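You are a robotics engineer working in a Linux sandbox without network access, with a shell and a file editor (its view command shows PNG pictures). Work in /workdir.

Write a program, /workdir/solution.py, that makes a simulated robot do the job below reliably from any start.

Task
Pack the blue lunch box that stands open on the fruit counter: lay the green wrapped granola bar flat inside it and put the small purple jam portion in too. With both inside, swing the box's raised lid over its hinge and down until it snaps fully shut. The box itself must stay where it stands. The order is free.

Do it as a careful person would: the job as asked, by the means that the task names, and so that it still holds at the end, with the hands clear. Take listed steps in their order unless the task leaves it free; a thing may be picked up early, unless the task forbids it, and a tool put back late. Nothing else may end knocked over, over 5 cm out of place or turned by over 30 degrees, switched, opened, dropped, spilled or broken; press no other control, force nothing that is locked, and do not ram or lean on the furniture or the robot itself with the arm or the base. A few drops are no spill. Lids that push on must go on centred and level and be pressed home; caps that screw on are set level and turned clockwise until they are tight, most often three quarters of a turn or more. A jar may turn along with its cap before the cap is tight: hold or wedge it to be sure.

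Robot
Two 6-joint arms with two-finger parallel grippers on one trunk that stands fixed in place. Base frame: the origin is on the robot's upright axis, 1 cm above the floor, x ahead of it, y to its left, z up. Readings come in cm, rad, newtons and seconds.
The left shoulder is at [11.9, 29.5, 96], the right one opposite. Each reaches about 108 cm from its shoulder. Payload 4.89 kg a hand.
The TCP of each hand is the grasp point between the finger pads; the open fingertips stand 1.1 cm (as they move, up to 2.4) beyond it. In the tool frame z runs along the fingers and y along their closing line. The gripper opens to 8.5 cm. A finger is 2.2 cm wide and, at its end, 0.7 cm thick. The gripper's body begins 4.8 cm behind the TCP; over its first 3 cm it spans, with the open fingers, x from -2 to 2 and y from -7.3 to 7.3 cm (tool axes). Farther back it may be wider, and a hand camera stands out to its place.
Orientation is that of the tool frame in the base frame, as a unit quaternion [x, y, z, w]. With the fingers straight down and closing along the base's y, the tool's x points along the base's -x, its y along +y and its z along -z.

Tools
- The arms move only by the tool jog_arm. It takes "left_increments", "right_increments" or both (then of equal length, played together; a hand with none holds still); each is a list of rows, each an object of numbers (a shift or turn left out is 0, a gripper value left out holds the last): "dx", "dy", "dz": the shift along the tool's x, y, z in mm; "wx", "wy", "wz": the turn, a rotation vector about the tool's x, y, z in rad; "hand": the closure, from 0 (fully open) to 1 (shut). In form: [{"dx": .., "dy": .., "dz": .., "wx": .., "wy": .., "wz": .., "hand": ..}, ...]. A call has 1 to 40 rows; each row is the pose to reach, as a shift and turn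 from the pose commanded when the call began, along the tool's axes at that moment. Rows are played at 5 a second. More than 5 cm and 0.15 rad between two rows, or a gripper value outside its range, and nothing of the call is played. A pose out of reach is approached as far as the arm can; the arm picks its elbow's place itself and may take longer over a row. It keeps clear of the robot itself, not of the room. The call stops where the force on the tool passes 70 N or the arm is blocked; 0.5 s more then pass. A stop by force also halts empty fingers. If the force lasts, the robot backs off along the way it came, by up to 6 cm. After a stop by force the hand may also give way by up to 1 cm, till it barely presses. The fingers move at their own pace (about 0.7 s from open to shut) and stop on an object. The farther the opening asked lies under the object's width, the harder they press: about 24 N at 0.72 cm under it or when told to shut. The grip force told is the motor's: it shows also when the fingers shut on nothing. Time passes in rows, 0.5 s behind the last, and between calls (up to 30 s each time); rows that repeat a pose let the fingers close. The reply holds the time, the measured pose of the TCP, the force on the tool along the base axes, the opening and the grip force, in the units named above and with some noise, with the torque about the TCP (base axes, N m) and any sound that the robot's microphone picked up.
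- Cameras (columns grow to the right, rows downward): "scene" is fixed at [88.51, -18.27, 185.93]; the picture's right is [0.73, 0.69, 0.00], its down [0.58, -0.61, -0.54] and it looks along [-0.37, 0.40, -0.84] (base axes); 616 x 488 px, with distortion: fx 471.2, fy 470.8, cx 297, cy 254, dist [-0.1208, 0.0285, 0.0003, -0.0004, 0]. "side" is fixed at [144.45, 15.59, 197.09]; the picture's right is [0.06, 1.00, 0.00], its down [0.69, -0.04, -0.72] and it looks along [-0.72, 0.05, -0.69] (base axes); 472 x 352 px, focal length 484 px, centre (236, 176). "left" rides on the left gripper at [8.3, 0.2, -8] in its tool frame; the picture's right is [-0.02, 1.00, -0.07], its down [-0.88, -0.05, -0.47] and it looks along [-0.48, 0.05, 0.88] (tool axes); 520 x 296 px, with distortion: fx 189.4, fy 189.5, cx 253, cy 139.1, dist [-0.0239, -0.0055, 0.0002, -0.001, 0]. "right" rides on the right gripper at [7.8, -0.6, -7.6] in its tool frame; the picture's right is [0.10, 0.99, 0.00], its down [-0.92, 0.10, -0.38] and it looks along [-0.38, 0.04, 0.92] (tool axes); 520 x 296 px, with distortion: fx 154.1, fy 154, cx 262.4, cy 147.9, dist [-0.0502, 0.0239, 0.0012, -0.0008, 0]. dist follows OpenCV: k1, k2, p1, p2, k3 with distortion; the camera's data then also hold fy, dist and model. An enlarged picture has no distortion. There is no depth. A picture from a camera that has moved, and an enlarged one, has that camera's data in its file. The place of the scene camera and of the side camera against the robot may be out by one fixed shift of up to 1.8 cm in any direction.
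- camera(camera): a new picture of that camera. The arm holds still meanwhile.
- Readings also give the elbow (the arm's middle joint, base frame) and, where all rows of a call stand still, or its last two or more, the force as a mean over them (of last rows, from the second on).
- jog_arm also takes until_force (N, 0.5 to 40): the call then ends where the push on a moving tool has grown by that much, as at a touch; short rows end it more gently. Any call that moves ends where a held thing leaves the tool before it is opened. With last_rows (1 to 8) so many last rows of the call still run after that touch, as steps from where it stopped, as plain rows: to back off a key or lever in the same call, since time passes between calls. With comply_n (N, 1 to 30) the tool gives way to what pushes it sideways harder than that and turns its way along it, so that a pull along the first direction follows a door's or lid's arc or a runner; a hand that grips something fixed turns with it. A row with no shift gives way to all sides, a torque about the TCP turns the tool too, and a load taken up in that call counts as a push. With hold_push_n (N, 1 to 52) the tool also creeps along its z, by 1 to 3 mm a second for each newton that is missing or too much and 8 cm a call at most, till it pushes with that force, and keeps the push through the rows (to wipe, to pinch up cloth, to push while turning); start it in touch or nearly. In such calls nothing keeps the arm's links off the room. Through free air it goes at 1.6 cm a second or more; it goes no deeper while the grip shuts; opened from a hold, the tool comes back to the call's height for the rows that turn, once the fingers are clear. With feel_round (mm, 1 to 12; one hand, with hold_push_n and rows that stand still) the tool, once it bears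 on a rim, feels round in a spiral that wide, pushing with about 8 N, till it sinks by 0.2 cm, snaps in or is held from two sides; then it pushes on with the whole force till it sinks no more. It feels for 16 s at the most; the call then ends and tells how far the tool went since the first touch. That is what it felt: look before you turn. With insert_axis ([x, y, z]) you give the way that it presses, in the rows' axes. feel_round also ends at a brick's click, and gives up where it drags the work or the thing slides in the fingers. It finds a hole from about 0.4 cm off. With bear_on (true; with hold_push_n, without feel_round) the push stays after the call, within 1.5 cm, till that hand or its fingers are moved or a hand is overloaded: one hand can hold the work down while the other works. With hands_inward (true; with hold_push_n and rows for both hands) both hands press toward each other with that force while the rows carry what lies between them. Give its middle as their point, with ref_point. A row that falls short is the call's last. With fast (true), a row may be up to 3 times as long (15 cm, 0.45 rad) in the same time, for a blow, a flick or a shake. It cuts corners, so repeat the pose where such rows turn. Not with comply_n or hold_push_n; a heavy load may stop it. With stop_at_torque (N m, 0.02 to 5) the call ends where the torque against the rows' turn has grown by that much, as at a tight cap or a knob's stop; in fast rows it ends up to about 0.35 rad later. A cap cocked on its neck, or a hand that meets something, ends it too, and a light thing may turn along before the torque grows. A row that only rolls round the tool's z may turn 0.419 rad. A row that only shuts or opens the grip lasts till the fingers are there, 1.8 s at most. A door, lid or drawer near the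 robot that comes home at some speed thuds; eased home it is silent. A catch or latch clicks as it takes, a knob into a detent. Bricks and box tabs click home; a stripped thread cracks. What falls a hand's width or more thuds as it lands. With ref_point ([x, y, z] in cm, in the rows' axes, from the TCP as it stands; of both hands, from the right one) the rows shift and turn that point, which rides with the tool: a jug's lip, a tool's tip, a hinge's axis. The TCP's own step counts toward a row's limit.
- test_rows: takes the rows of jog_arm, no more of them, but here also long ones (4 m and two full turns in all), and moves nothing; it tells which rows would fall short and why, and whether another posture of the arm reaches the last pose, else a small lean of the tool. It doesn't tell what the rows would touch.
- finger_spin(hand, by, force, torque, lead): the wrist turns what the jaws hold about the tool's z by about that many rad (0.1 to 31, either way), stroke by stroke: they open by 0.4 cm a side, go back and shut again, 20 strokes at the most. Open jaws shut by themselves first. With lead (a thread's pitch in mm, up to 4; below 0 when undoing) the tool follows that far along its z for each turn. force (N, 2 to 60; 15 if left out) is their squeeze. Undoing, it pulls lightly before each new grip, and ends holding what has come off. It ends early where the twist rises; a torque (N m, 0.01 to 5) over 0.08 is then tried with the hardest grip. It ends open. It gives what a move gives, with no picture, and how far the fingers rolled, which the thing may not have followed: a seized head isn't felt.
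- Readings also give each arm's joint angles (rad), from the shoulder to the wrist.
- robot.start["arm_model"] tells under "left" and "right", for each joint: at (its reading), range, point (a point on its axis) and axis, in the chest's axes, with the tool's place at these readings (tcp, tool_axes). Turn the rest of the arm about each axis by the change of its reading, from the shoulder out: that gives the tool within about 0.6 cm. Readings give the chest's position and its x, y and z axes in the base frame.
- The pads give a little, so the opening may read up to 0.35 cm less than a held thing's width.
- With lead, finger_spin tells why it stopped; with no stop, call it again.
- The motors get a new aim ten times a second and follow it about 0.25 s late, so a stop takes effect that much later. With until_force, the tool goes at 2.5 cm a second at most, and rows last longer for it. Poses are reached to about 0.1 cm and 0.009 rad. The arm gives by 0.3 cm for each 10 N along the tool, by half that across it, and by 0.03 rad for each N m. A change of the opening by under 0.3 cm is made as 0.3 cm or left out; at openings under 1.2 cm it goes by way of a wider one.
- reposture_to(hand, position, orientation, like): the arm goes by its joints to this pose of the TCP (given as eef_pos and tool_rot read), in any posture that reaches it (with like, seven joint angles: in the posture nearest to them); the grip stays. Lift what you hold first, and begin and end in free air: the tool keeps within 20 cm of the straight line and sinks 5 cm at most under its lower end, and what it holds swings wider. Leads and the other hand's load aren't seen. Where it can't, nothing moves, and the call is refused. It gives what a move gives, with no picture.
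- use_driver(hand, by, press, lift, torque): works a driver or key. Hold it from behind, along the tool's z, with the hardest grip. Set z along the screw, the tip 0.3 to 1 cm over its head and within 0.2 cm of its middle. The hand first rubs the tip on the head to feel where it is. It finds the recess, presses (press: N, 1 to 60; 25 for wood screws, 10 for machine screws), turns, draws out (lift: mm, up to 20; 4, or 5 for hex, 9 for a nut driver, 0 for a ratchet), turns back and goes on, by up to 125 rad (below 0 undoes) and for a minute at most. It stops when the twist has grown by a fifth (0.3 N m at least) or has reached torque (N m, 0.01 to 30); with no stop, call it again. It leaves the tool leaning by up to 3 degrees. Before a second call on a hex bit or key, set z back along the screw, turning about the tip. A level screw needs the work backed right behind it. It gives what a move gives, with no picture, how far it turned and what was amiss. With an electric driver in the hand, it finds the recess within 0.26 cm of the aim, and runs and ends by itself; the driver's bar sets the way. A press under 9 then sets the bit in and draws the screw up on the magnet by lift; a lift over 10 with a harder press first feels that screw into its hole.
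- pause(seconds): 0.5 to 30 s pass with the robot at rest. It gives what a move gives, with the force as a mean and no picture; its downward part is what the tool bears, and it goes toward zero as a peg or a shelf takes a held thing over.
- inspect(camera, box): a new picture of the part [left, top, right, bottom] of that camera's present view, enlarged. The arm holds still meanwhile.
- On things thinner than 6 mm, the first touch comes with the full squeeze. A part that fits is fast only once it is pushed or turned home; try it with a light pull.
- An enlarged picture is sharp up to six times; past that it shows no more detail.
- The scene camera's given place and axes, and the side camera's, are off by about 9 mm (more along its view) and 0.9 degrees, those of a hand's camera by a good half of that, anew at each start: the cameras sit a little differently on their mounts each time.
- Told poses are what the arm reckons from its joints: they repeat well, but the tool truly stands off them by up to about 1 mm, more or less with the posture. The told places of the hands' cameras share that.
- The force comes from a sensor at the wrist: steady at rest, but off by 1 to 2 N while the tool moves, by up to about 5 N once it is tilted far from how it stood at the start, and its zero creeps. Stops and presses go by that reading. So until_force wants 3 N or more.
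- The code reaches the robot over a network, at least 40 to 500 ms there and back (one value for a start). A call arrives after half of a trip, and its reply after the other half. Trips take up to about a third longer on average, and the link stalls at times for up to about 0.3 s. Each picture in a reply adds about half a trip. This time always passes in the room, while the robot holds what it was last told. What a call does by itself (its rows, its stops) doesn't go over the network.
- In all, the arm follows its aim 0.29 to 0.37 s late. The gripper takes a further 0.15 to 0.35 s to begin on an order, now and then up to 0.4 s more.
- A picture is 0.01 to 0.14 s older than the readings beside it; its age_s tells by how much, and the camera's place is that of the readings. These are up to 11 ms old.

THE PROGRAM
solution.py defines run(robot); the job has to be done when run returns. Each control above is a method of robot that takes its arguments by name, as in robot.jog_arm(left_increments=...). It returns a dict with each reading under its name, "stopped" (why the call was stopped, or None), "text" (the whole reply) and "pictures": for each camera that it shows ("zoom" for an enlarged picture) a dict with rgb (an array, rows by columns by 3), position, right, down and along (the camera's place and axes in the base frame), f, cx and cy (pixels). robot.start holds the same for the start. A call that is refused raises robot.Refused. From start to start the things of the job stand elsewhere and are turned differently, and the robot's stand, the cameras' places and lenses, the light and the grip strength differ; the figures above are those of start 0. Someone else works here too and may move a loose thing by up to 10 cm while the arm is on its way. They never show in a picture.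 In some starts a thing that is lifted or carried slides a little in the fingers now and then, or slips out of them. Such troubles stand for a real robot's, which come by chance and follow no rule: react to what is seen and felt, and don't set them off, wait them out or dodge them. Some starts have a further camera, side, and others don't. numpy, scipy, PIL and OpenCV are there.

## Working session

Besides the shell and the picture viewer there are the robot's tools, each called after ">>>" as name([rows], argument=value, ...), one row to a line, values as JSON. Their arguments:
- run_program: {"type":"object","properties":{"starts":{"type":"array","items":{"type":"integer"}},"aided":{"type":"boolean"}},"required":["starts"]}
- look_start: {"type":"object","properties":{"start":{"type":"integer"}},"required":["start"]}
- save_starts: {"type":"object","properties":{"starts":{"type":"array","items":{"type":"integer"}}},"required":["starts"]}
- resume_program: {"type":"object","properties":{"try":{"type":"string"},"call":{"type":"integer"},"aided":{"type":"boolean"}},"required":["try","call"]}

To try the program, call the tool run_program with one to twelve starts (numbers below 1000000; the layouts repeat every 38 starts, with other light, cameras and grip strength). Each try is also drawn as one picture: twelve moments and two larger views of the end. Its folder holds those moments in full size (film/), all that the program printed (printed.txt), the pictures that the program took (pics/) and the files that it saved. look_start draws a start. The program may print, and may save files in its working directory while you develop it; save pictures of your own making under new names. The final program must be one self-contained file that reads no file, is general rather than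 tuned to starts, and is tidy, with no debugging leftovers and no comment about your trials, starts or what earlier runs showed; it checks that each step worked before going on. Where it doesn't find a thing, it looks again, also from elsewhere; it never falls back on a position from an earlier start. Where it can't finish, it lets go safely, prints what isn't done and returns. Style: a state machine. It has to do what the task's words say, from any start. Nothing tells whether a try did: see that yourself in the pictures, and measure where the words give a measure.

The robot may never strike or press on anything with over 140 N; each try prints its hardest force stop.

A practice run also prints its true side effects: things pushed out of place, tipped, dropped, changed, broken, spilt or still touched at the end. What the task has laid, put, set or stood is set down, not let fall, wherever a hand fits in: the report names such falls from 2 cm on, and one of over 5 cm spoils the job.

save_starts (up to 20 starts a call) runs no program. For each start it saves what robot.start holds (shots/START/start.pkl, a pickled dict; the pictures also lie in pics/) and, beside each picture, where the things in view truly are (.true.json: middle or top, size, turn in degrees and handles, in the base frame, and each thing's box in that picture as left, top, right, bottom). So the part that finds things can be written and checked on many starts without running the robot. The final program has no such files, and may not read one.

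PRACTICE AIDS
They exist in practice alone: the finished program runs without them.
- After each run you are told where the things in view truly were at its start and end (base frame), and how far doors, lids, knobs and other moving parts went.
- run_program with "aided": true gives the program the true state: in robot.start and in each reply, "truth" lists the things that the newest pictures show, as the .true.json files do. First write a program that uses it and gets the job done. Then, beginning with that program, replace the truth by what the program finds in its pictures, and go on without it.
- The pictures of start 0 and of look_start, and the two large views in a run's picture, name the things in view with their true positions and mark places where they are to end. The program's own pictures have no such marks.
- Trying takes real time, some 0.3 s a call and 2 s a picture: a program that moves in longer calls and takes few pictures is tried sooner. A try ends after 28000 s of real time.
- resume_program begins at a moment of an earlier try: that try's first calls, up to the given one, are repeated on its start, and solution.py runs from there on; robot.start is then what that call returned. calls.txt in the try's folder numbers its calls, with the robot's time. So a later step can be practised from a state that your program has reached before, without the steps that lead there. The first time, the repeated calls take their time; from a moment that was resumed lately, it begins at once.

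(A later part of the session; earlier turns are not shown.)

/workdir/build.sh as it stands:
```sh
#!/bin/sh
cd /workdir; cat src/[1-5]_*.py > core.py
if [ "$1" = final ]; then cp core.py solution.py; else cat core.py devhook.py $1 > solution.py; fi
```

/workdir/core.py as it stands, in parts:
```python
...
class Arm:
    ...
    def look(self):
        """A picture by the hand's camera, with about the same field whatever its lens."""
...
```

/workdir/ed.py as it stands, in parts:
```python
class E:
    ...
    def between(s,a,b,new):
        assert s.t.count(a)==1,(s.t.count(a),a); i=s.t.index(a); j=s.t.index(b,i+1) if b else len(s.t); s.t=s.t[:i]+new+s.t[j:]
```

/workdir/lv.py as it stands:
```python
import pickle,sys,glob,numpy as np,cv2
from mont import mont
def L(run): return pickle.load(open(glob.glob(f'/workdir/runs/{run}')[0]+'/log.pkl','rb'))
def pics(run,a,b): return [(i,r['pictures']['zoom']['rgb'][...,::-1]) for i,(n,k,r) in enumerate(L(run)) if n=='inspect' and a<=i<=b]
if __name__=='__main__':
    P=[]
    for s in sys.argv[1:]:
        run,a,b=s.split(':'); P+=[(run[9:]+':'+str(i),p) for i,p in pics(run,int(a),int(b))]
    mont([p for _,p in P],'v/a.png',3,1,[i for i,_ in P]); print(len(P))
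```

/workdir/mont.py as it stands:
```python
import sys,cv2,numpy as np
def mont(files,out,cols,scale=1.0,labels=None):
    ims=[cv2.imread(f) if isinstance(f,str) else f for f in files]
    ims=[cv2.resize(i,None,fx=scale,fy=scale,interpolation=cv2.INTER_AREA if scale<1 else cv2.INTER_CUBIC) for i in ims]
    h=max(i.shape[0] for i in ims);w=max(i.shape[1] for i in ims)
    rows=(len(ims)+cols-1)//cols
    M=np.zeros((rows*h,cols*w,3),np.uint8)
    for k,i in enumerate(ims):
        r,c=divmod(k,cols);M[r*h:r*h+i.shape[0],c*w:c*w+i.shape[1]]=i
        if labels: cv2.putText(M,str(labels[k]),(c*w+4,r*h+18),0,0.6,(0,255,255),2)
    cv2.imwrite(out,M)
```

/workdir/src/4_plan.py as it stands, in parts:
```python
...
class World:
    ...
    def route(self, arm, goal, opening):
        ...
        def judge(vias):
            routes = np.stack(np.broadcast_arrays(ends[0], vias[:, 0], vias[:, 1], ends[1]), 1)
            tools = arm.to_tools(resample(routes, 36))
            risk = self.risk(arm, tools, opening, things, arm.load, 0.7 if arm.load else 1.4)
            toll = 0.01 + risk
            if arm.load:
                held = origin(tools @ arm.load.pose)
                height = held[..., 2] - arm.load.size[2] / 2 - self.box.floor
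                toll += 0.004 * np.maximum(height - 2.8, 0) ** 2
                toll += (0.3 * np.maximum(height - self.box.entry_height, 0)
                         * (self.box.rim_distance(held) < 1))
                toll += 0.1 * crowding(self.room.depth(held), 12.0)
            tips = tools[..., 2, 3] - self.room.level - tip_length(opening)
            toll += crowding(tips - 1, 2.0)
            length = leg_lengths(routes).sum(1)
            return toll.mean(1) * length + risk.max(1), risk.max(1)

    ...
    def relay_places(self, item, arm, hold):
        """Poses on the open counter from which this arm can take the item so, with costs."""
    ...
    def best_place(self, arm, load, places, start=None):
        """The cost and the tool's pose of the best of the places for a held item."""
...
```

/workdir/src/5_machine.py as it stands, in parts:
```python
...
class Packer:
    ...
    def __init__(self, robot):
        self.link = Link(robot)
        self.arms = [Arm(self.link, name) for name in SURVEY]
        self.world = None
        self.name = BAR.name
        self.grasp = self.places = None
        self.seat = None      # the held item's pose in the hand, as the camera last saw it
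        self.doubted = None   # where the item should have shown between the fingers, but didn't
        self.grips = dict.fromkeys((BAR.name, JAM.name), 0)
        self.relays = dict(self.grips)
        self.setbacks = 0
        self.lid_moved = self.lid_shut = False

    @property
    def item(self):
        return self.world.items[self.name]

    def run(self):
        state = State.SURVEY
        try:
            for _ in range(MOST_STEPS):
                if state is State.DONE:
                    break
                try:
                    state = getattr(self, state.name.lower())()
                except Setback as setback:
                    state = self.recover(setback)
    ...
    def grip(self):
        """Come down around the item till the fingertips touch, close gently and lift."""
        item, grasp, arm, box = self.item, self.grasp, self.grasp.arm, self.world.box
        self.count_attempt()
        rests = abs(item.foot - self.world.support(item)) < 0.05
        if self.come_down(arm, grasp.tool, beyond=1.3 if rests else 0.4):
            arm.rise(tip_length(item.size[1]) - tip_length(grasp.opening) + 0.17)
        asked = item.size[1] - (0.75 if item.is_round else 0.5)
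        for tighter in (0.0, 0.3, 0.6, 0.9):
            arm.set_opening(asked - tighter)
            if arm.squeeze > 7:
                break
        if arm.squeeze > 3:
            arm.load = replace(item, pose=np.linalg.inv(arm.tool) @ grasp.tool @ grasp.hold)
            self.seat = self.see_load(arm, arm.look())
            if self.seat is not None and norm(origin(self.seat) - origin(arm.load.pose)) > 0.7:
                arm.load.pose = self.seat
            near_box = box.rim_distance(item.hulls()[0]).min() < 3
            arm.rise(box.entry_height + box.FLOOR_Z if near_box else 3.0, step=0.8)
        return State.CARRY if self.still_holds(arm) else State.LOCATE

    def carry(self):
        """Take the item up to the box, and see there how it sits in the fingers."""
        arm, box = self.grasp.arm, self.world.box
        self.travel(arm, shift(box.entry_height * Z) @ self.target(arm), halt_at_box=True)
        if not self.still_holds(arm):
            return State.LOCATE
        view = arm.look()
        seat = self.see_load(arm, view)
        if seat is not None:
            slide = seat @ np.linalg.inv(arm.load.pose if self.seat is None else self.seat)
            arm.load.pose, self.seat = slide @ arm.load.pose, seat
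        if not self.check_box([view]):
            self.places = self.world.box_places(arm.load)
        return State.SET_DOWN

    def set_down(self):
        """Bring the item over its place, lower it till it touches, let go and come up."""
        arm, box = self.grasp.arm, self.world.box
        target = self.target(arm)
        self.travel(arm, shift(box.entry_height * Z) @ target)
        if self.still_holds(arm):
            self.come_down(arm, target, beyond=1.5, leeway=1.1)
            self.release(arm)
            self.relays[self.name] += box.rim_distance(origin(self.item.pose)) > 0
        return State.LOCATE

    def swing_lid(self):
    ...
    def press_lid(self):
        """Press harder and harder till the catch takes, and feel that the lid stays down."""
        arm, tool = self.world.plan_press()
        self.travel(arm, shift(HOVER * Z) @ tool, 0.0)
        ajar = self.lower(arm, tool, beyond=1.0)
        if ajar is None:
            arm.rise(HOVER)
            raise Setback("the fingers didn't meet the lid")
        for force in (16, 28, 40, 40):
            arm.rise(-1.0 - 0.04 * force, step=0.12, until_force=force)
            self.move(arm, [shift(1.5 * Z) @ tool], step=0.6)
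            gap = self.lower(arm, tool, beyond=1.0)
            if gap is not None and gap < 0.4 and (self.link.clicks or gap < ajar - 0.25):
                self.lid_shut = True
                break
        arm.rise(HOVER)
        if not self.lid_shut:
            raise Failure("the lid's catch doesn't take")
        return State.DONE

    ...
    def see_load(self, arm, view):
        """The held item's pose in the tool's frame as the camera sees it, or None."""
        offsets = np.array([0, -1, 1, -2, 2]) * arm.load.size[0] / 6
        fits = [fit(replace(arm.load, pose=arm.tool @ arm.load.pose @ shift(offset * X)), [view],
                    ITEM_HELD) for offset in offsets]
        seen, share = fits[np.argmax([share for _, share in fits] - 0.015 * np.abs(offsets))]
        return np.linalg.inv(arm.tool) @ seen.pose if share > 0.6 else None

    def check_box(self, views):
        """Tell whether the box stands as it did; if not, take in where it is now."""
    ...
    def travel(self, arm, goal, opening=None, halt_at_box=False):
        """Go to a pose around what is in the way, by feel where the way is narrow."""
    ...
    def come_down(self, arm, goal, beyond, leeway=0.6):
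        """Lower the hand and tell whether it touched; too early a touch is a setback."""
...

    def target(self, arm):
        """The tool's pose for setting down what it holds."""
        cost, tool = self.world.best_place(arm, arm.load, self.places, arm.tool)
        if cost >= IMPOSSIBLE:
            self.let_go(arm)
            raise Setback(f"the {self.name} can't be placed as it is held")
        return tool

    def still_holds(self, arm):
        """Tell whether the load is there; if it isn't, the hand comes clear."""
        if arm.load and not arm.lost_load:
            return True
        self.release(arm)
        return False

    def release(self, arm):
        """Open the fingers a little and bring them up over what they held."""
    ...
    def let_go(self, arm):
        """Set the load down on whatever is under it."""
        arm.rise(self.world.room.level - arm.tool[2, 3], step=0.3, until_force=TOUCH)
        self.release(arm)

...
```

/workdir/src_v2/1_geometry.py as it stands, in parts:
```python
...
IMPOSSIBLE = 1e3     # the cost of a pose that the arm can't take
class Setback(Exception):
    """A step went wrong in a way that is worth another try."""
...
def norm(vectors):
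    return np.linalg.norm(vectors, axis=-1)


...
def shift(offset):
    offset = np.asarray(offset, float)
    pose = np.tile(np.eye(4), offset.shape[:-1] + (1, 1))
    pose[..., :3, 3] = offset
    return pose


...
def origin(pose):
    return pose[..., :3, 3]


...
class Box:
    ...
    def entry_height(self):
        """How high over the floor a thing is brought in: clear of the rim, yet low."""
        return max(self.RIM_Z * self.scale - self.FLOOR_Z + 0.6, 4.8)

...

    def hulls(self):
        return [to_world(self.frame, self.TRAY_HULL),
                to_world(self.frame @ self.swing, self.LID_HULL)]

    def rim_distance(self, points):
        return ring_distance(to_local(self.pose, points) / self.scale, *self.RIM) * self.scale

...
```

```bash
cd /workdir; awk '!/fit 2 (gra|jam)/ || !s{print} {s=/fit 2 (gra|jam)/}' runs/017_start130/log.txt | head -52 | cut -c1-165
```

```text
SURVEY t=0 call 0 cpu 1
   fit 10 box [76.12 26.54 93.75] yaw 44.2 k 1.086 lid 105.1 share 0.94
   fit 10 gra [ 67.63 -23.99  94.55] yaw 22.9 tilt 0.0 size [13.03  4.17] share 1.00
   fit 10 jam [ 82.56 -20.3   94.6 ] yaw 154.6 tilt 0.0 size [4.41 4.41] share 0.99
CHOOSE t=48 call 27 cpu 10
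APPROACH t=48 call 27 cpu 10
   route right [ 68.4 -23.7 102. ] lean 24 roll -15 via [ 47. -28. 117.] [ 58. -26. 109.] risk 0.00
   fit 1 gra [ 67.59 -24.08  94.55] yaw 22.6 tilt 0.0 size [13.2   4.22] share 1.00
GRIP t=63 call 30 cpu 11
   lower -0.12 w 5.71 sq 0.3
   open 3.72 -> 4.01 12.1
   fit 1 gra [ 67.35 -24.07  94.12] yaw 22.5 tilt 0.8 size [13.19  4.22] share 1.00
   fit 1 gra [ 67.34 -24.08  94.11] yaw 22.5 tilt 1.1 size [13.19  4.22] share 1.00
   fit 1 gra [ 67.36 -24.07  94.12] yaw 22.5 tilt 0.6 size [13.19  4.22] share 1.00
   fit 1 gra [ 66.11 -24.58  94.09] yaw 22.7 tilt 1.8 size [13.19  4.22] share 0.82
   fit 1 gra [ 67.38 -24.06  94.13] yaw 22.5 tilt 0.3 size [13.19  4.22] share 1.00
CARRY t=78 call 36 cpu 11
   route right [ 74.1  24.3 101.9] lean 24 roll 153 via [ 77. -12. 100.] [ 79.   2. 102.] top 4.9 risk 0.14
   fit 1 gra [78.71 10.08 99.4 ] yaw -113.4 tilt 7.4 size [13.19  4.22] share 1.00
   fit 1 gra [78.72 10.12 99.41] yaw -113.5 tilt 7.2 size [13.19  4.22] share 1.00
   fit 1 gra [78.69 10.05 99.41] yaw -113.3 tilt 7.7 size [13.19  4.22] share 1.00
   fit 1 gra [79.29 11.41 99.5 ] yaw -112.9 tilt 7.4 size [13.19  4.22] share 0.83
   fit 1 gra [78.67 10.01 99.41] yaw -113.1 tilt 8.2 size [13.19  4.22] share 1.00
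   fit 1 box [76.11 26.48 93.75] yaw 44.3 k 1.086 lid 105.1 share 0.91
SET_DOWN t=86 call 38 cpu 12
   route right [ 74.1  24.1 102. ] lean 26 roll 153 via [ 82.   9. 102.] [ 78.  16. 102.] top 4.9 risk 0.01
   lower 4.09 w 4.08 sq 13.7
   !! Setback('the right hand met something on its way down')
CARRY t=95 call 41 cpu 13
   route right [ 76.1  25.3 102. ] lean 26 roll 153 via [ 74.  25. 101.] [ 75.  25. 101.] top 4.9 risk 0.25
   fit 1 gra [74.44 24.52 99.52] yaw -119.4 tilt 6.5 size [13.2   4.22] share 0.72
   fit 1 gra [75.24 26.05 99.53] yaw -118.1 tilt 3.8 size [13.2   4.22] share 0.49
   fit 1 gra [74.43 24.49 99.55] yaw -119.3 tilt 7.0 size [13.2   4.22] share 0.71
   fit 1 gra [75.56 26.65 99.61] yaw -117.5 tilt 1.6 size [13.2   4.22] share 0.41
   fit 1 gra [74.41 24.47 99.57] yaw -119.3 tilt 7.5 size [13.2   4.22] share 0.70
   fit 1 box [76.12 26.54 93.75] yaw 44.2 k 1.086 lid 105.1 share 0.00
   fit 1 box [84.62 29.42 93.75] yaw 51.4 k 1.086 lid 108.8 share 0.54
   fit 1 box [74.17 23.28 93.75] yaw 18.4 k 1.086 lid 2.8 share 0.05
   fit 1 box [69.38 34.15 93.75] yaw 56.7 k 1.086 lid 106.1 share 0.92
SET_DOWN t=97 call 45 cpu 14
   open 5.02 -> 5.09 0.1
   !! Setback("the granola bar can't be placed as it is held")
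LOCATE t=105 call 48 cpu 14
   route right [ 76.5  14.3 105. ] lean 14 roll 149 via [ 73.  20. 102.] [ 74.  16. 103.] risk 0.14
   route right [ 36. -30. 124.] lean 0 roll -3 via [ 61.   0. 109.] [ 48. -14. 117.] risk 0.16
   route left [ 72.1  31.6 105.7] lean 14 roll -113 via [ 50.  38. 121.] [ 64.  35. 117.] risk 0.00
   fit 2 box [69.42 34.2  93.75] yaw 56.7 k 1.086 lid 106.1 share 0.87
   fit 2 gra [74.71 24.71 94.47] yaw -122.3 tilt 3.4 size [13.22  4.23] share 0.99
CHOOSE t=120 call 54 cpu 16
APPROACH t=120 call 54 cpu 16
DRAG_CLEAR t=120 call 54 cpu 17
   open 0.00 -> 0.0 28.4
```

```bash
cd /workdir; awk '!/fit [23] (gra|jam)/ || !s{print} {s=/fit [23] (gra|jam)/}' runs/017_start128/log.txt | awk '/^GRIP/{n++} n>=3' | head -36 | cut -c1-150; head -4 runs/017_start128/log.txt; grep -E "lower" runs/017_start128/log.txt | awk '{printf "%s ",$2}'
```

```text
GRIP t=180 call 73 cpu 16
   lower -0.44 w 6.04 sq 0.2
   open 3.74 -> 4.1 6.1
   open 3.44 -> 4.06 11.8
   fit 1 jam [ 71.19 -23.79  94.93] yaw -30.0 tilt 0.8 size [4.49 4.49] share 1.00
   fit 1 jam [ 71.06 -23.72  94.99] yaw -30.0 tilt 1.1 size [4.49 4.49] share 1.00
   fit 1 jam [ 71.31 -23.86  94.88] yaw -30.0 tilt 0.5 size [4.49 4.49] share 1.00
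   fit 1 jam [ 70.93 -23.64  95.05] yaw -30.0 tilt 1.4 size [4.49 4.49] share 1.00
   fit 1 jam [ 71.44 -23.93  94.83] yaw -30.0 tilt 0.2 size [4.49 4.49] share 1.00
CARRY t=198 call 80 cpu 16
   route left [ 76.6  18.7 101.9] lean 24 roll -125 via [ 74.  -9. 100.] [ 75.   4. 101.] top 4.8 risk 0.00
   call 81 ['stopped in row 12 (left hand): the held thing left the tool; the commanded pose is now the measured one']
   open 5.29 -> 5.3 0.0
LOCATE t=206 call 83 cpu 17
   route left [ 76.   -1.8 105.5] lean 14 roll -109 via [ 75.  -4. 103.] [ 76.  -3. 104.] risk 0.00
   route left [ 70.    4.2 105. ] lean 14 roll -106 via [ 74.   0. 105.] [ 72.   2. 105.] risk 0.00
   route left [ 76.3   6.6 104.5] lean 14 roll -135 via [ 72.   5. 105.] [ 74.   6. 105.] risk 0.00
   route left [ 36.  40. 124.] lean 0 roll 23 via [ 63.  18. 111.] [ 49.  29. 118.] risk 0.00
   route left [ 71.9  12.4 105.8] lean 14 roll 134 via [ 48.  31. 118.] [ 60.  22. 112.] risk 0.00
   route left [ 84.1  37.6 105.8] lean 14 roll -79 via [ 76.  23. 115.] [ 81.  34. 115.] risk 0.00
   route left [ 72.9  13.  105.2] lean 14 roll -98 via [ 79.  32. 113.] [ 76.  22. 113.] risk 0.00
   route left [ 84.9  13.  105.2] lean 14 roll -160 via [ 77.  13. 105.] [ 81.  13. 105.] risk 0.00
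   route left [ 69.6  23.7 107.6] lean 0 roll -64 via [ 80.  17. 106.] [ 75.  20. 107.] risk 0.00
   route left [ 36.  40. 124.] lean 0 roll 23 via [ 58.  29. 113.] [ 47.  35. 119.] risk 0.00
   route right [ 67.  -34.2 106. ] lean 14 roll -121 via [ 46. -31. 118.] [ 57. -33. 112.] risk 0.00
   route right [ 84.  -34.2 106. ] lean 14 roll -121 via [ 73. -34. 106.] [ 78. -34. 106.] risk 0.00
   route right [ 70.5 -19.3 105.9] lean 14 roll -108 via [ 79. -29. 106.] [ 75. -24. 106.] risk 0.00
   route right [ 71.3 -10.2 105.8] lean 14 roll -100 via [ 71. -16. 106.] [ 71. -13. 106.] risk 0.00
   route right [ 63.   -8.5 105.2] lean 14 roll -96 via [ 69. -10. 106.] [ 66.  -9. 105.] risk 0.00
   fit 3 box [80.26 15.86 94.07] yaw -12.2 k 0.941 lid 105.0 share 0.65
   fit 3 jam [74.8  -4.57 94.92] yaw 32.0 tilt 0.0 size [4.49 4.49] share 0.00
CHOOSE t=284 call 118 cpu 21
APPROACH t=284 call 118 cpu 21
   route right [ 36. -30. 124.] lean 0 roll -3 via [ 54. -16. 111.] [ 45. -23. 118.] risk 0.00
   route left [ 72.5 -13.2 103.2] lean 24 roll -83 via [ 47.  23. 115.] [ 61.   6. 107.] risk 0.26
   SHORT 0.28 0.004 left [ 72.3 -13.4 103.3] lean 24 roll -83 for left [ 72.5 -13.2 103.2] lean 24 roll -83 [0.654, 1.044, 0.0, 0.337, 1.433, 1.986, 1
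SURVEY t=0 call 0 cpu 1
   SHORT 0.26 0.006 left [ 35.9  40.  123.8] lean 0 roll 23 for left [ 36.  40. 124.] lean 0 roll 23 [-0.401, -0.482, 0.0, 1.679, 1.194, 1.564, -0.401]
   fit 10 box [80.25 15.89 94.07] yaw -12.1 k 0.941 lid 105.0 share 0.95
   fit 10 gra [ 77.18 -28.06  94.87] yaw 39.2 tilt 0.0 size [12.96  4.15] share 0.95
-0.36 -0.1 -0.46 -0.44 None 3.19 2.44 3.18 2.31 2.23 2.11 2.02 1.87 1.73 1.64 1.47 1.48 1.44 
```

```bash
cd /workdir; ls runs/017_start130/film; python3 -c "
from lv import *
l=L('017_start130')
for i in range(36,47):
    n,k,r=l[i]
    if n=='jog_arm': print(i,len(k['right_increments']),k.get('until_force'),r['clock'],r['right_eef_pos'],r['right_contact_force'],r['right_ft_torque'],r['right_grip_width'],(r['stopped'] or '')[:30])
P=pics('017_start130',34,45)
f=[cv2.imread(x) for x in sorted(glob.glob('runs/017_start130/film/0[3]*'))]
mont([p for _,p in P]+f,'v/a.png',2,1,[str(i) for i,_ in P]+['film'])
"
```

```text
00_0s.png
01_21s.png
02_40s.png
03_75s.png
04_97s.png
05_120s.png
06_148s.png
07_178s.png
08_211s.png
09_263s.png
10_309s.png
11_364s.png
36 7 None 78.0 [68.3, -23.77, 99.63] [-1.2, 0.3, -1.1] [-0.04, -0.12, 0.03] 4.01 
37 32 None 85.9 [77.82, 9.02, 101.87] [1.2, -0.3, -1.5] [0.11, 0.08, 0.04] 4.01 
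39 16 None 91.4 [74.05, 24.17, 101.97] [1.1, -0.5, -1.1] [0.09, 0.09, 0.02] 4.08 
40 11 4.5 93.2 [74.07, 24.06, 101.17] [0.5, -0.4, -0.3] [0.1, 0.12, 0.04] 4.08 stopped in row 5 (right hand):
41 4 None 94.9 [74.06, 24.04, 101.89] [1.0, 0.0, -1.5] [0.06, 0.09, 0.02] 4.08 
42 4 None 97.2 [74.06, 24.04, 101.89] [0.6, 0.1, -1.4] [0.04, 0.04, -0.01] 4.08 
46 31 3.5 101.0 [74.07, 24.06, 101.16] [1.4, -0.2, -0.2] [0.05, 0.16, 0.05] 4.08 stopped in row 6 (right hand):
```

View /workdir/v/a.png

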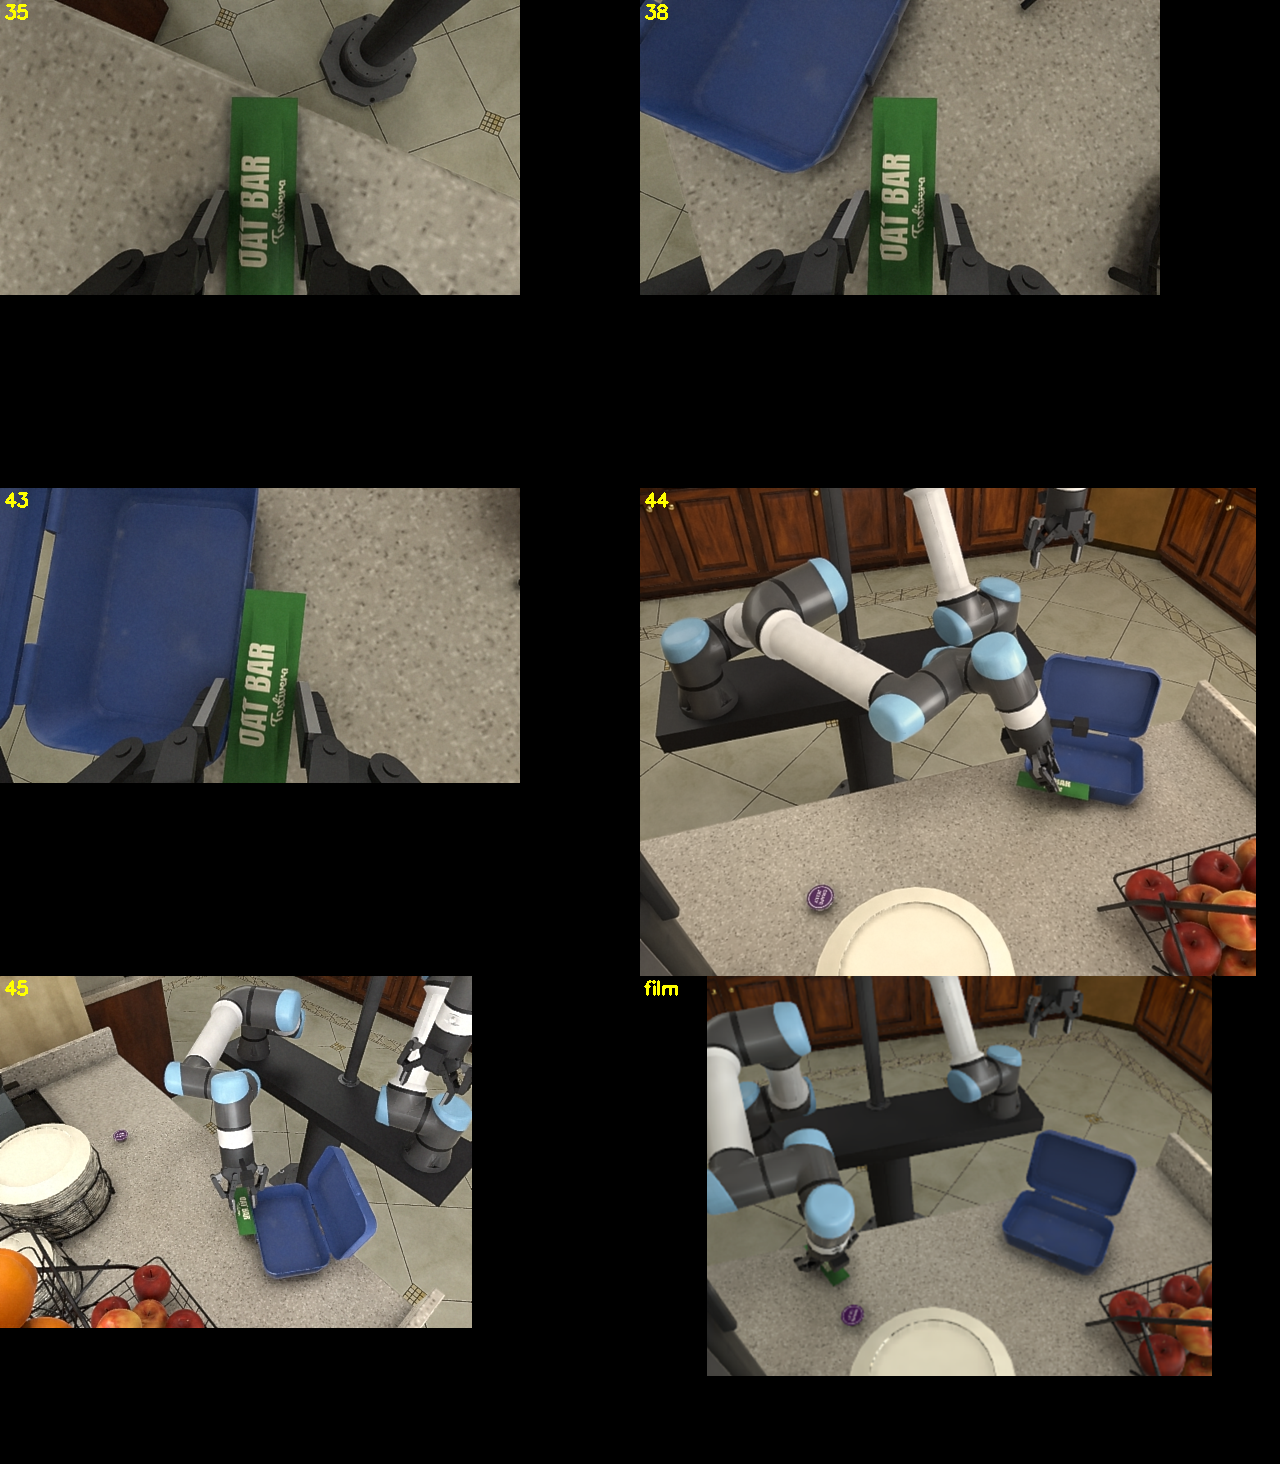

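```bash
cd /workdir; grep -n "fit 3 jam" runs/017_start128/log.txt | tail -8 | cut -c1-100; awk '/^CHOOSE t=284/{f=1} f' runs/017_start128/log.txt | sed -n '6,27p' | cut -c1-130; echo; grep -E "route.*top|^[A-Z]|!!" runs/017_start116/log.txt | sed -n 4,16p | cut -c1-130;  python3 lv.py 017_start128:84:90 017_start128:114:132
```

```text
102:   fit 3 jam [74.8  -4.57 94.92] yaw 32.0 tilt 0.0 size [4.49 4.49] share 0.00
103:   fit 3 jam [ 73.05 -12.34  93.93] yaw 152.7 tilt 4.3 size [4.49 4.49] share 0.52
104:   fit 3 jam [ 72.84 -12.29  94.13] yaw 146.5 tilt 16.4 size [4.49 4.49] share 0.56
105:   fit 3 jam [ 73.24 -12.44  94.75] yaw 144.7 tilt 15.2 size [4.49 4.49] share 0.48
106:   fit 3 jam [ 72.09 -12.48  94.49] yaw 137.7 tilt 44.2 size [4.48 4.48] share 0.48
107:   fit 3 jam [ 72.39 -14.37  95.89] yaw 130.1 tilt 43.1 size [4.5 4.5] share 0.46
108:   fit 3 jam [ 72.89 -12.85  95.82] yaw 138.7 tilt 72.5 size [4.49 4.49] share 1.00
109:   fit 3 jam [ 71.43 -14.11  98.06] yaw 149.7 tilt 55.8 size [4.48 4.48] share 0.60
   fit 1 jam [ 72.79 -12.74  95.85] yaw 138.7 tilt 72.5 size [4.47 4.47] share 1.00
GRIP t=298 call 122 cpu 22
   lower None w 6.01 sq 0.0
   open 3.72 -> 4.1 6.6
   open 3.42 -> 4.06 12.1
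   fit 1 jam [ 71.25 -14.37  96.39] yaw 46.4 tilt 23.5 size [4.47 4.47] share 0.92
   fit 1 jam [ 71.19 -14.43  96.42] yaw 46.4 tilt 22.8 size [4.47 4.47] share 0.95
   fit 1 jam [ 71.31 -14.31  96.36] yaw 46.4 tilt 24.3 size [4.47 4.47] share 0.92
   fit 1 jam [ 71.13 -14.49  96.45] yaw 46.4 tilt 22.0 size [4.47 4.47] share 0.93
   fit 1 jam [ 73.95 -11.52  95.93] yaw 46.4 tilt 10.8 size [4.47 4.47] share 0.50
CARRY t=314 call 128 cpu 22
   route left [ 77.4  20.6 100.1] lean 1 roll -85 via [74. -2. 99.] [ 77.   9. 101.] top 5.4 risk 2.50
   fit 1 jam [ 76.12   6.24 100.55] yaw 54.1 tilt 10.6 size [4.47 4.47] share 1.00
   fit 1 jam [ 76.1    6.21 100.57] yaw 54.1 tilt 10.2 size [4.47 4.47] share 1.00
   fit 1 jam [ 76.13   6.26 100.53] yaw 54.1 tilt 10.9 size [4.47 4.47] share 1.00
   fit 1 jam [ 76.08   6.19 100.6 ] yaw 54.1 tilt 9.9 size [4.47 4.47] share 1.00
   fit 1 jam [ 76.15   6.29 100.51] yaw 54.1 tilt 11.1 size [4.47 4.47] share 1.00
   fit 1 box [80.26 15.89 94.07] yaw -12.1 k 0.941 lid 105.0 share 0.69
SET_DOWN t=326 call 131 cpu 23
   route left [ 76.4  17.6 100. ] lean 4 roll 62 via [ 73.   9. 101.] [ 76.   9. 101.] top 6.3 risk 4.32
   lower 3.19 w 4.02 sq 12.4
   !! Setback('the left hand met something on its way down')

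GRIP t=61 call 31 cpu 9
CARRY t=74 call 37 cpu 10
   route right [ 71.1  25.8 102.2] lean 24 roll 128 via [ 84. -11.  99.] [ 76.   5. 102.] top 4.8 risk 0.19
SET_DOWN t=82 call 39 cpu 10
   !! Setback("the granola bar can't be placed as it is held")
LOCATE t=89 call 42 cpu 10
CHOOSE t=94 call 46 cpu 11
APPROACH t=94 call 46 cpu 11
GRIP t=107 call 50 cpu 13
CARRY t=122 call 56 cpu 13
   route left [ 70.5  27.3 102. ] lean 0 roll 92 via [ 74.  16. 102.] [ 72.  22. 102.] top 4.8 risk 0.00
SET_DOWN t=124 call 58 cpu 14
   route left [ 70.5  27.3 102. ] lean 0 roll 92 via [ 74.  16. 102.] [ 73.  22. 102.] top 4.8 risk 0.00
8
```

View /workdir/v/a.png

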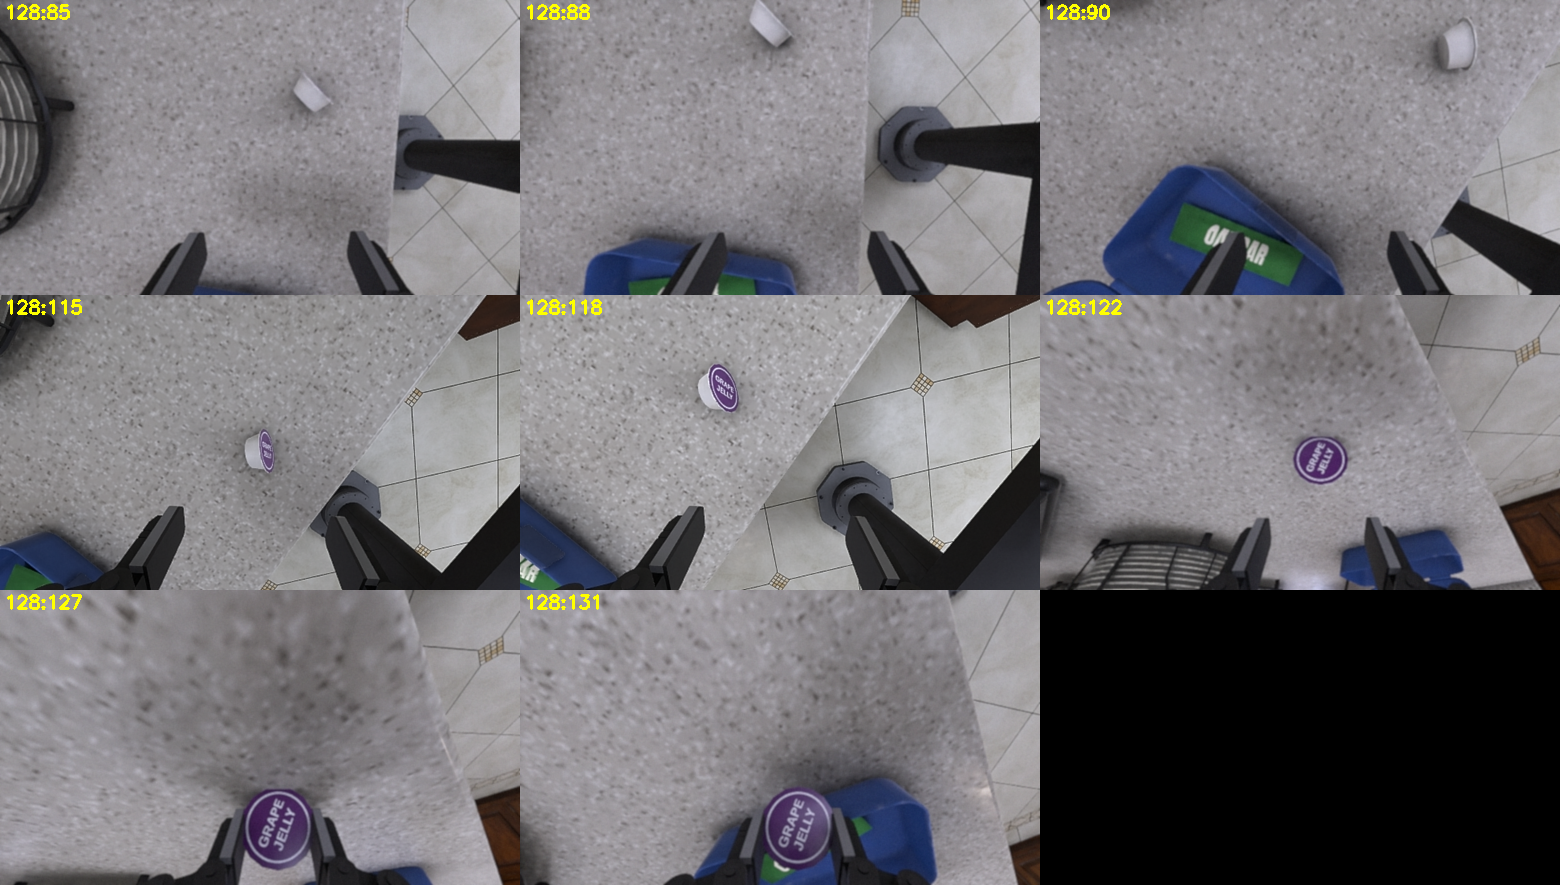

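```bash
cd /workdir; cat > tmp1.py <<'EOF'
from ed import E
with E('src/1_geometry.py') as e:
    e.r('return max(self.RIM_Z * self.scale - self.FLOOR_Z + 0.6, 4.8)','return self.RIM_Z * self.scale - self.FLOOR_Z + 1.4')
    e.r('''    def hulls(self):
        """What shows''','''    @property
    def on_its_side(self):
        return self.is_round and not self.any_way_round

    def hulls(self):
        """What shows''')
with E('src/4_plan.py') as e:
    e.r('arm.load, 0.7 if arm.load else 1.4)','arm.load, margin=1.5)')
    e.r('''                toll += (0.3 * np.maximum(height - self.box.entry_height, 0)
                         * (self.box.rim_distance(held) < 1))
''','')
with E('src/5_machine.py') as e:
    e.between('''            arm.load = replace(item, pose=np.linalg.inv(arm.tool) @ grasp.tool''','''            near_box =''','''            self.take_up(arm, replace(item, pose=grasp.tool @ grasp.hold))
''')
    e.between('''        seat = self.see_load(arm, view)
''','''        if not self.check_box([view])''','''        seat = None if self.seat is None else self.see_load(arm, view)
        if seat is not None:
            arm.load.pose, self.seat = seat @ np.linalg.inv(self.seat) @ arm.load.pose, seat
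''')
    e.r('''        target = self.target(arm)
        self.travel(arm, shift(box.entry_height * Z) @ target)
        if self.still_holds(arm):
            self.come_down(arm, target, beyond=1.5, leeway=1.1)
            self.release(arm)
            self.relays[self.name] += box.rim_distance(origin(self.item.pose)) > 0
''','''        target = self.target(arm)
        on_counter = box.rim_distance(origin(target @ arm.load.pose)) > 0
        self.travel(arm, shift(box.entry_height * Z) @ target)
        if self.still_holds(arm):
            self.come_down(arm, target, beyond=1.5, leeway=3.5 if on_counter else 1.1)
            self.release(arm)
            self.relays[self.name] += on_counter
''')
    e.between('    def target(self, arm):','    def still_holds','''    def take_up(self, arm, item):
        """Note how the item sits in the fingers that have just closed on it."""
        arm.load = replace(item, pose=np.linalg.inv(arm.tool) @ item.pose)
        self.seat, self.setbacks_at_grip = None, self.setbacks
        if self.item.on_its_side:  # its model is upright, so it has to hang lower
            sag = 0.42 * (item.size[1] - item.size[2])
            arm.load.pose = arm.load.pose @ shift(-sag * Z)
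            return
        self.seat = self.see_load(arm, arm.look())
        if self.seat is not None and norm(origin(self.seat) - origin(arm.load.pose)) > 0.8:
            arm.load.pose = self.seat

    def target(self, arm):
        """The tool's pose for setting down what it holds.

        What won't go into the box as it is held goes back on the counter, for a new grip.
        """
        world, load = self.world, arm.load
        cost, tool = world.best_place(arm, load, self.places, arm.tool)
        if cost >= IMPOSSIBLE or self.setbacks >= self.setbacks_at_grip + 2:
            self.places = world.relay_places(load, arm, load.pose)
            cost, tool = world.best_place(arm, load, self.places, arm.tool)
        if cost >= IMPOSSIBLE:
            self.let_go(arm)
            raise Setback(f"the {self.name} can't be placed as it is held")
        return tool

''')
    e.r('        self.setbacks = 0\n','        self.setbacks = self.setbacks_at_grip = 0\n')
EOF
python3 tmp1.py; ./lg.sh runs/017_start1{22,23,25,29,33,34,35,36,37} | sed "s/call [0-9]* \['heard: click'\]/click/; s/lower //g"; python3 - <<'EOF'
import re,glob
# level error and seat offsets at grip
for d in sorted(glob.glob('/workdir/runs/017*')):
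    t=open(d+'/log.txt').read()
    print(d[-3:],re.search(r'fit 10 (box.*)',t).group(1))
EOF
```

```text
== runs/017_start122
-0.47;-0.06;-0.49;-0.02;0.4;0.36;click;-0.08;
== runs/017_start123
-0.29;-0.11;-0.34;0.01;0.55;click;0.07;
== runs/017_start125
-0.3;0.03;-0.34;-0.01;0.5;click;0.04;
== runs/017_start129
-0.26;-0.04;-0.29;-0.04;-0.31;-0.0;0.56;click;0.02;
== runs/017_start133
-0.44;-0.04;-0.49;0.0;0.41;0.38;click;SHORT 1.60 0.017 left [ 85.1  18.9 103.4] lean 1 roll -97 for left [ 85.   18.9 101.8] lean 0 roll -97 [0.12, 0.852, 0.0, 0.634, 1.497, 1.573, 1.688];SHORT 1.60 0.012 left [ 84.9  18.9 103.4] lean 1 roll -97 for left [ 85.   18.9 105. ] lean 0 roll -97 [0.12, 0.867, 0.0, 0.595, 1.45, 1.569, 1.689];-0.11;
== runs/017_start134
-0.22;-0.08;-0.31;0.03;0.58;click;0.05;
== runs/017_start135
-0.48;0.02;-0.47;0.02;0.41;click;-0.1;
== runs/017_start136
-0.38;-0.04;-0.39;0.0;0.39;click;-0.06;
== runs/017_start137
route right [ 91.9 -10.8 102. ] lean 24 roll -16 risk 0.70;-0.29;-0.11;-0.35;call 66 ['SLIP;-0.35;-0.02;-0.36;-0.02;0.5;click;0.01;
116 box [69.74 27.99 94.39] yaw 104.8 k 1.012 lid 105.4 share 0.88
122 box [76.11 12.87 93.69] yaw 37.9 k 0.947 lid 104.9 share 0.96
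123 box [80.4  19.92 94.01] yaw 43.8 k 1.019 lid 105.0 share 0.94
125 box [81.72 23.2  93.97] yaw 68.2 k 0.973 lid 104.9 share 0.98
128 box [80.25 15.89 94.07] yaw -12.1 k 0.941 lid 105.0 share 0.95
129 box [73.17 21.78 92.6 ] yaw 175.5 k 1.025 lid 104.9 share 0.92
130 box [76.12 26.54 93.75] yaw 44.2 k 1.086 lid 105.1 share 0.94
133 box [80.93 19.32 93.54] yaw 83.7 k 1.022 lid 104.7 share 0.91
134 box [73.67 14.79 92.5 ] yaw -0.5 k 0.993 lid 105.0 share 0.93
135 box [76.5  12.59 93.19] yaw 61.1 k 0.995 lid 104.9 share 0.96
136 box [71.11 14.61 92.84] yaw 66.8 k 0.962 lid 104.9 share 0.97
137 box [77.16 27.61 93.75] yaw 172.7 k 0.985 lid 105.0 share 0.95
```

```bash
cd /workdir; python3 -c "
from lv import *
for run,a in (('017_start133',82),('017_start122',90),('017_start134',79)):
  l=L(run)
  for i in range(a,len(l)-1):
    n,k,r=l[i]
    if n=='jog_arm':
        s=[x for x in k if 'incr' in x][0][:-11]
        print(i,len(k[s+'_increments']),k.get('until_force'),round(k[s+'_increments'][-1]['dz']),r['clock'],r[s+'_eef_pos'][2],r[s+'_contact_force'],(r['stopped'] or '')[:18],'CLICK' if 'heard' in r['text'] else '')
  print()
"
```

```text
82 8 None 61 179.1 109.14 [-0.4, 0.5, -0.3]  
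83 13 4.5 46 182.5 104.45 [-0.2, 0.6, 0.9]  
84 17 3.5 20 184.8 103.91 [-0.9, 0.5, 0.7] stopped in row 9 ( 
85 17 16 16 187.8 103.87 [-1.5, -0.1, 3.1] stopped in row 12  
86 5 None -11 189.6 104.78 [0.1, -0.2, 0.1]  
87 19 3.5 23 192.3 103.88 [-1.1, -0.5, 1.7] stopped in row 11  
88 21 28 21 197.3 103.36 [0.8, 2.0, 27.9]  CLICK
89 6 None -16 199.2 103.4 [0.4, 0.7, 0.5]  
90 10 3.5 9 200.8 103.39 [0.0, 0.1, 0.9] stopped in row 5 ( 
91 8 None -56 203.1 108.99 [-0.6, 0.0, -0.3]  
92 20 None -145 208.5 123.94 [0.2, 0.2, 0.0]  

90 6 None 78 224.1 108.65 [-0.5, 0.5, 0.3]  
91 13 4.5 46 227.6 104.1 [-0.3, 0.2, 0.2]  
92 17 3.5 20 230.1 103.5 [-0.6, -0.3, 1.4] stopped in row 9 ( 
93 17 16 16 233.3 103.45 [-1.0, 0.6, 4.1] stopped in row 12  
94 5 None -11 235.2 104.41 [-0.5, 0.2, 0.0]  
95 19 3.5 23 238.2 103.46 [-0.6, 0.2, 1.5] stopped in row 11  
96 21 28 21 243.2 102.99 [-0.2, -0.4, 2.9] stopped in row 21  CLICK
97 6 None -16 245.2 104.49 [-0.4, 0.0, 0.4]  
98 19 3.5 24 248.9 103.02 [-0.8, -0.2, 1.7] stopped in row 14  
99 8 None -56 251.4 108.56 [-0.4, 0.1, -0.2]  
100 24 None -154 257.1 124.13 [-0.4, -0.1, 0.1]  

79 13 4.5 47 176.3 103.23 [-0.2, 0.8, 0.3]  
80 17 3.5 20 178.3 102.82 [-0.2, 0.4, 1.6] stopped in row 7 ( 
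81 17 16 16 181.8 102.3 [-0.2, 0.7, 1.6] stopped in row 15  CLICK
82 6 None -14 183.8 103.67 [0.3, 0.5, 0.2]  
83 20 3.5 24 187.2 102.29 [-0.5, 0.4, 1.1] stopped in row 14  
84 8 None -56 189.5 107.9 [-0.7, 0.2, -0.7]  
85 24 None -158 195.1 123.8 [0.0, 0.2, 0.6]  
```

```bash
cd /workdir; sed -i 's/arm.rise(-1.0 - 0.04 \* force, step=0.12, until_force=force)/arm.rise(-1.0 - 0.075 * force, step=0.12, until_force=force)/' src/5_machine.py; grep -c "0.075 \* force" src/5_machine.py; ./build.sh; python3 off2.py 2>&1 | sed -e 's/plan [0-9.]*s view True [0-9.]*s//' -e 's/([0-9.]*s)//g' | grep -v swing | awk '{s=""; for(i=1;i<=NF;i++) if($i=="c"||$i=="risk") s=s" "$i" "$(i+1); print $1,$2,s}' | tr '\n' ';'
```

```text
1
== 0 ;gra left  c 0.0 risk 0.00 c 0.8 risk 0.01;jam left  c 0.0 risk 0.00 c 0.7 risk 0.00;== 2 ;gra right  c 0.0 risk 0.00 c 1.6 risk 0.22;jam left  c 0.0 risk 0.00 c 0.8 risk 0.00;== 3 ;gra right  c 1.6 risk 0.65 c 1.0 risk 0.65;jam left  c 0.1 risk 0.06 c 0.9 risk 0.06;== 4 ;gra right  c 0.0 risk 0.00 c 1.5 risk 0.23;jam left  c 0.0 risk 0.00 c 0.9 risk 0.44;== 8 ;gra left  c 0.1 risk 0.06 c 1.1 risk 0.06;jam left  c 0.0 risk 0.00 c 1.1 risk 0.00;== 11 ;gra right  c 0.0 risk 0.00 c 0.7 risk 0.00;gra left  c 0.0 risk 0.00 c 0.9 risk 0.02;jam left  c 0.0 risk 0.00 c 0.8 risk 0.03;== 18 ;gra right  c 0.0 risk 0.00 c 0.6 risk 0.00;gra left  c 0.0 risk 0.00 c 0.9 risk 0.05;jam left  c 0.0 risk 0.00 c 0.7 risk 0.01;== 19 ;gra left  c 0.1 risk 0.09 c 1.2 risk 0.09;jam left  c 0.0 risk 0.00 c 0.8 risk 0.02;== 25 ;gra left  c 0.0 risk 0.00 c 0.8 risk 0.03;jam left  c 0.0 risk 0.00 c 0.8 risk 0.02;== 28 ;gra right  c 0.0 risk 0.00 c 0.7 risk 0.01;jam right  c 0.0 risk 0.00 c 0.7 risk 0.00;== 30 ;gra left  c 4.1 risk 0.16 c 1.1 risk 0.16;jam right  c 0.0 risk 0.00 c 0.4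 risk 0.00;jam left  c 0.0 risk 0.00 c 0.9 risk 0.00;== 36 ;gra right  c 0.0 risk 0.00 c 1.3 risk 0.13;jam right  c 5.8 risk 1.17 c 0.7 risk 1.17;
```

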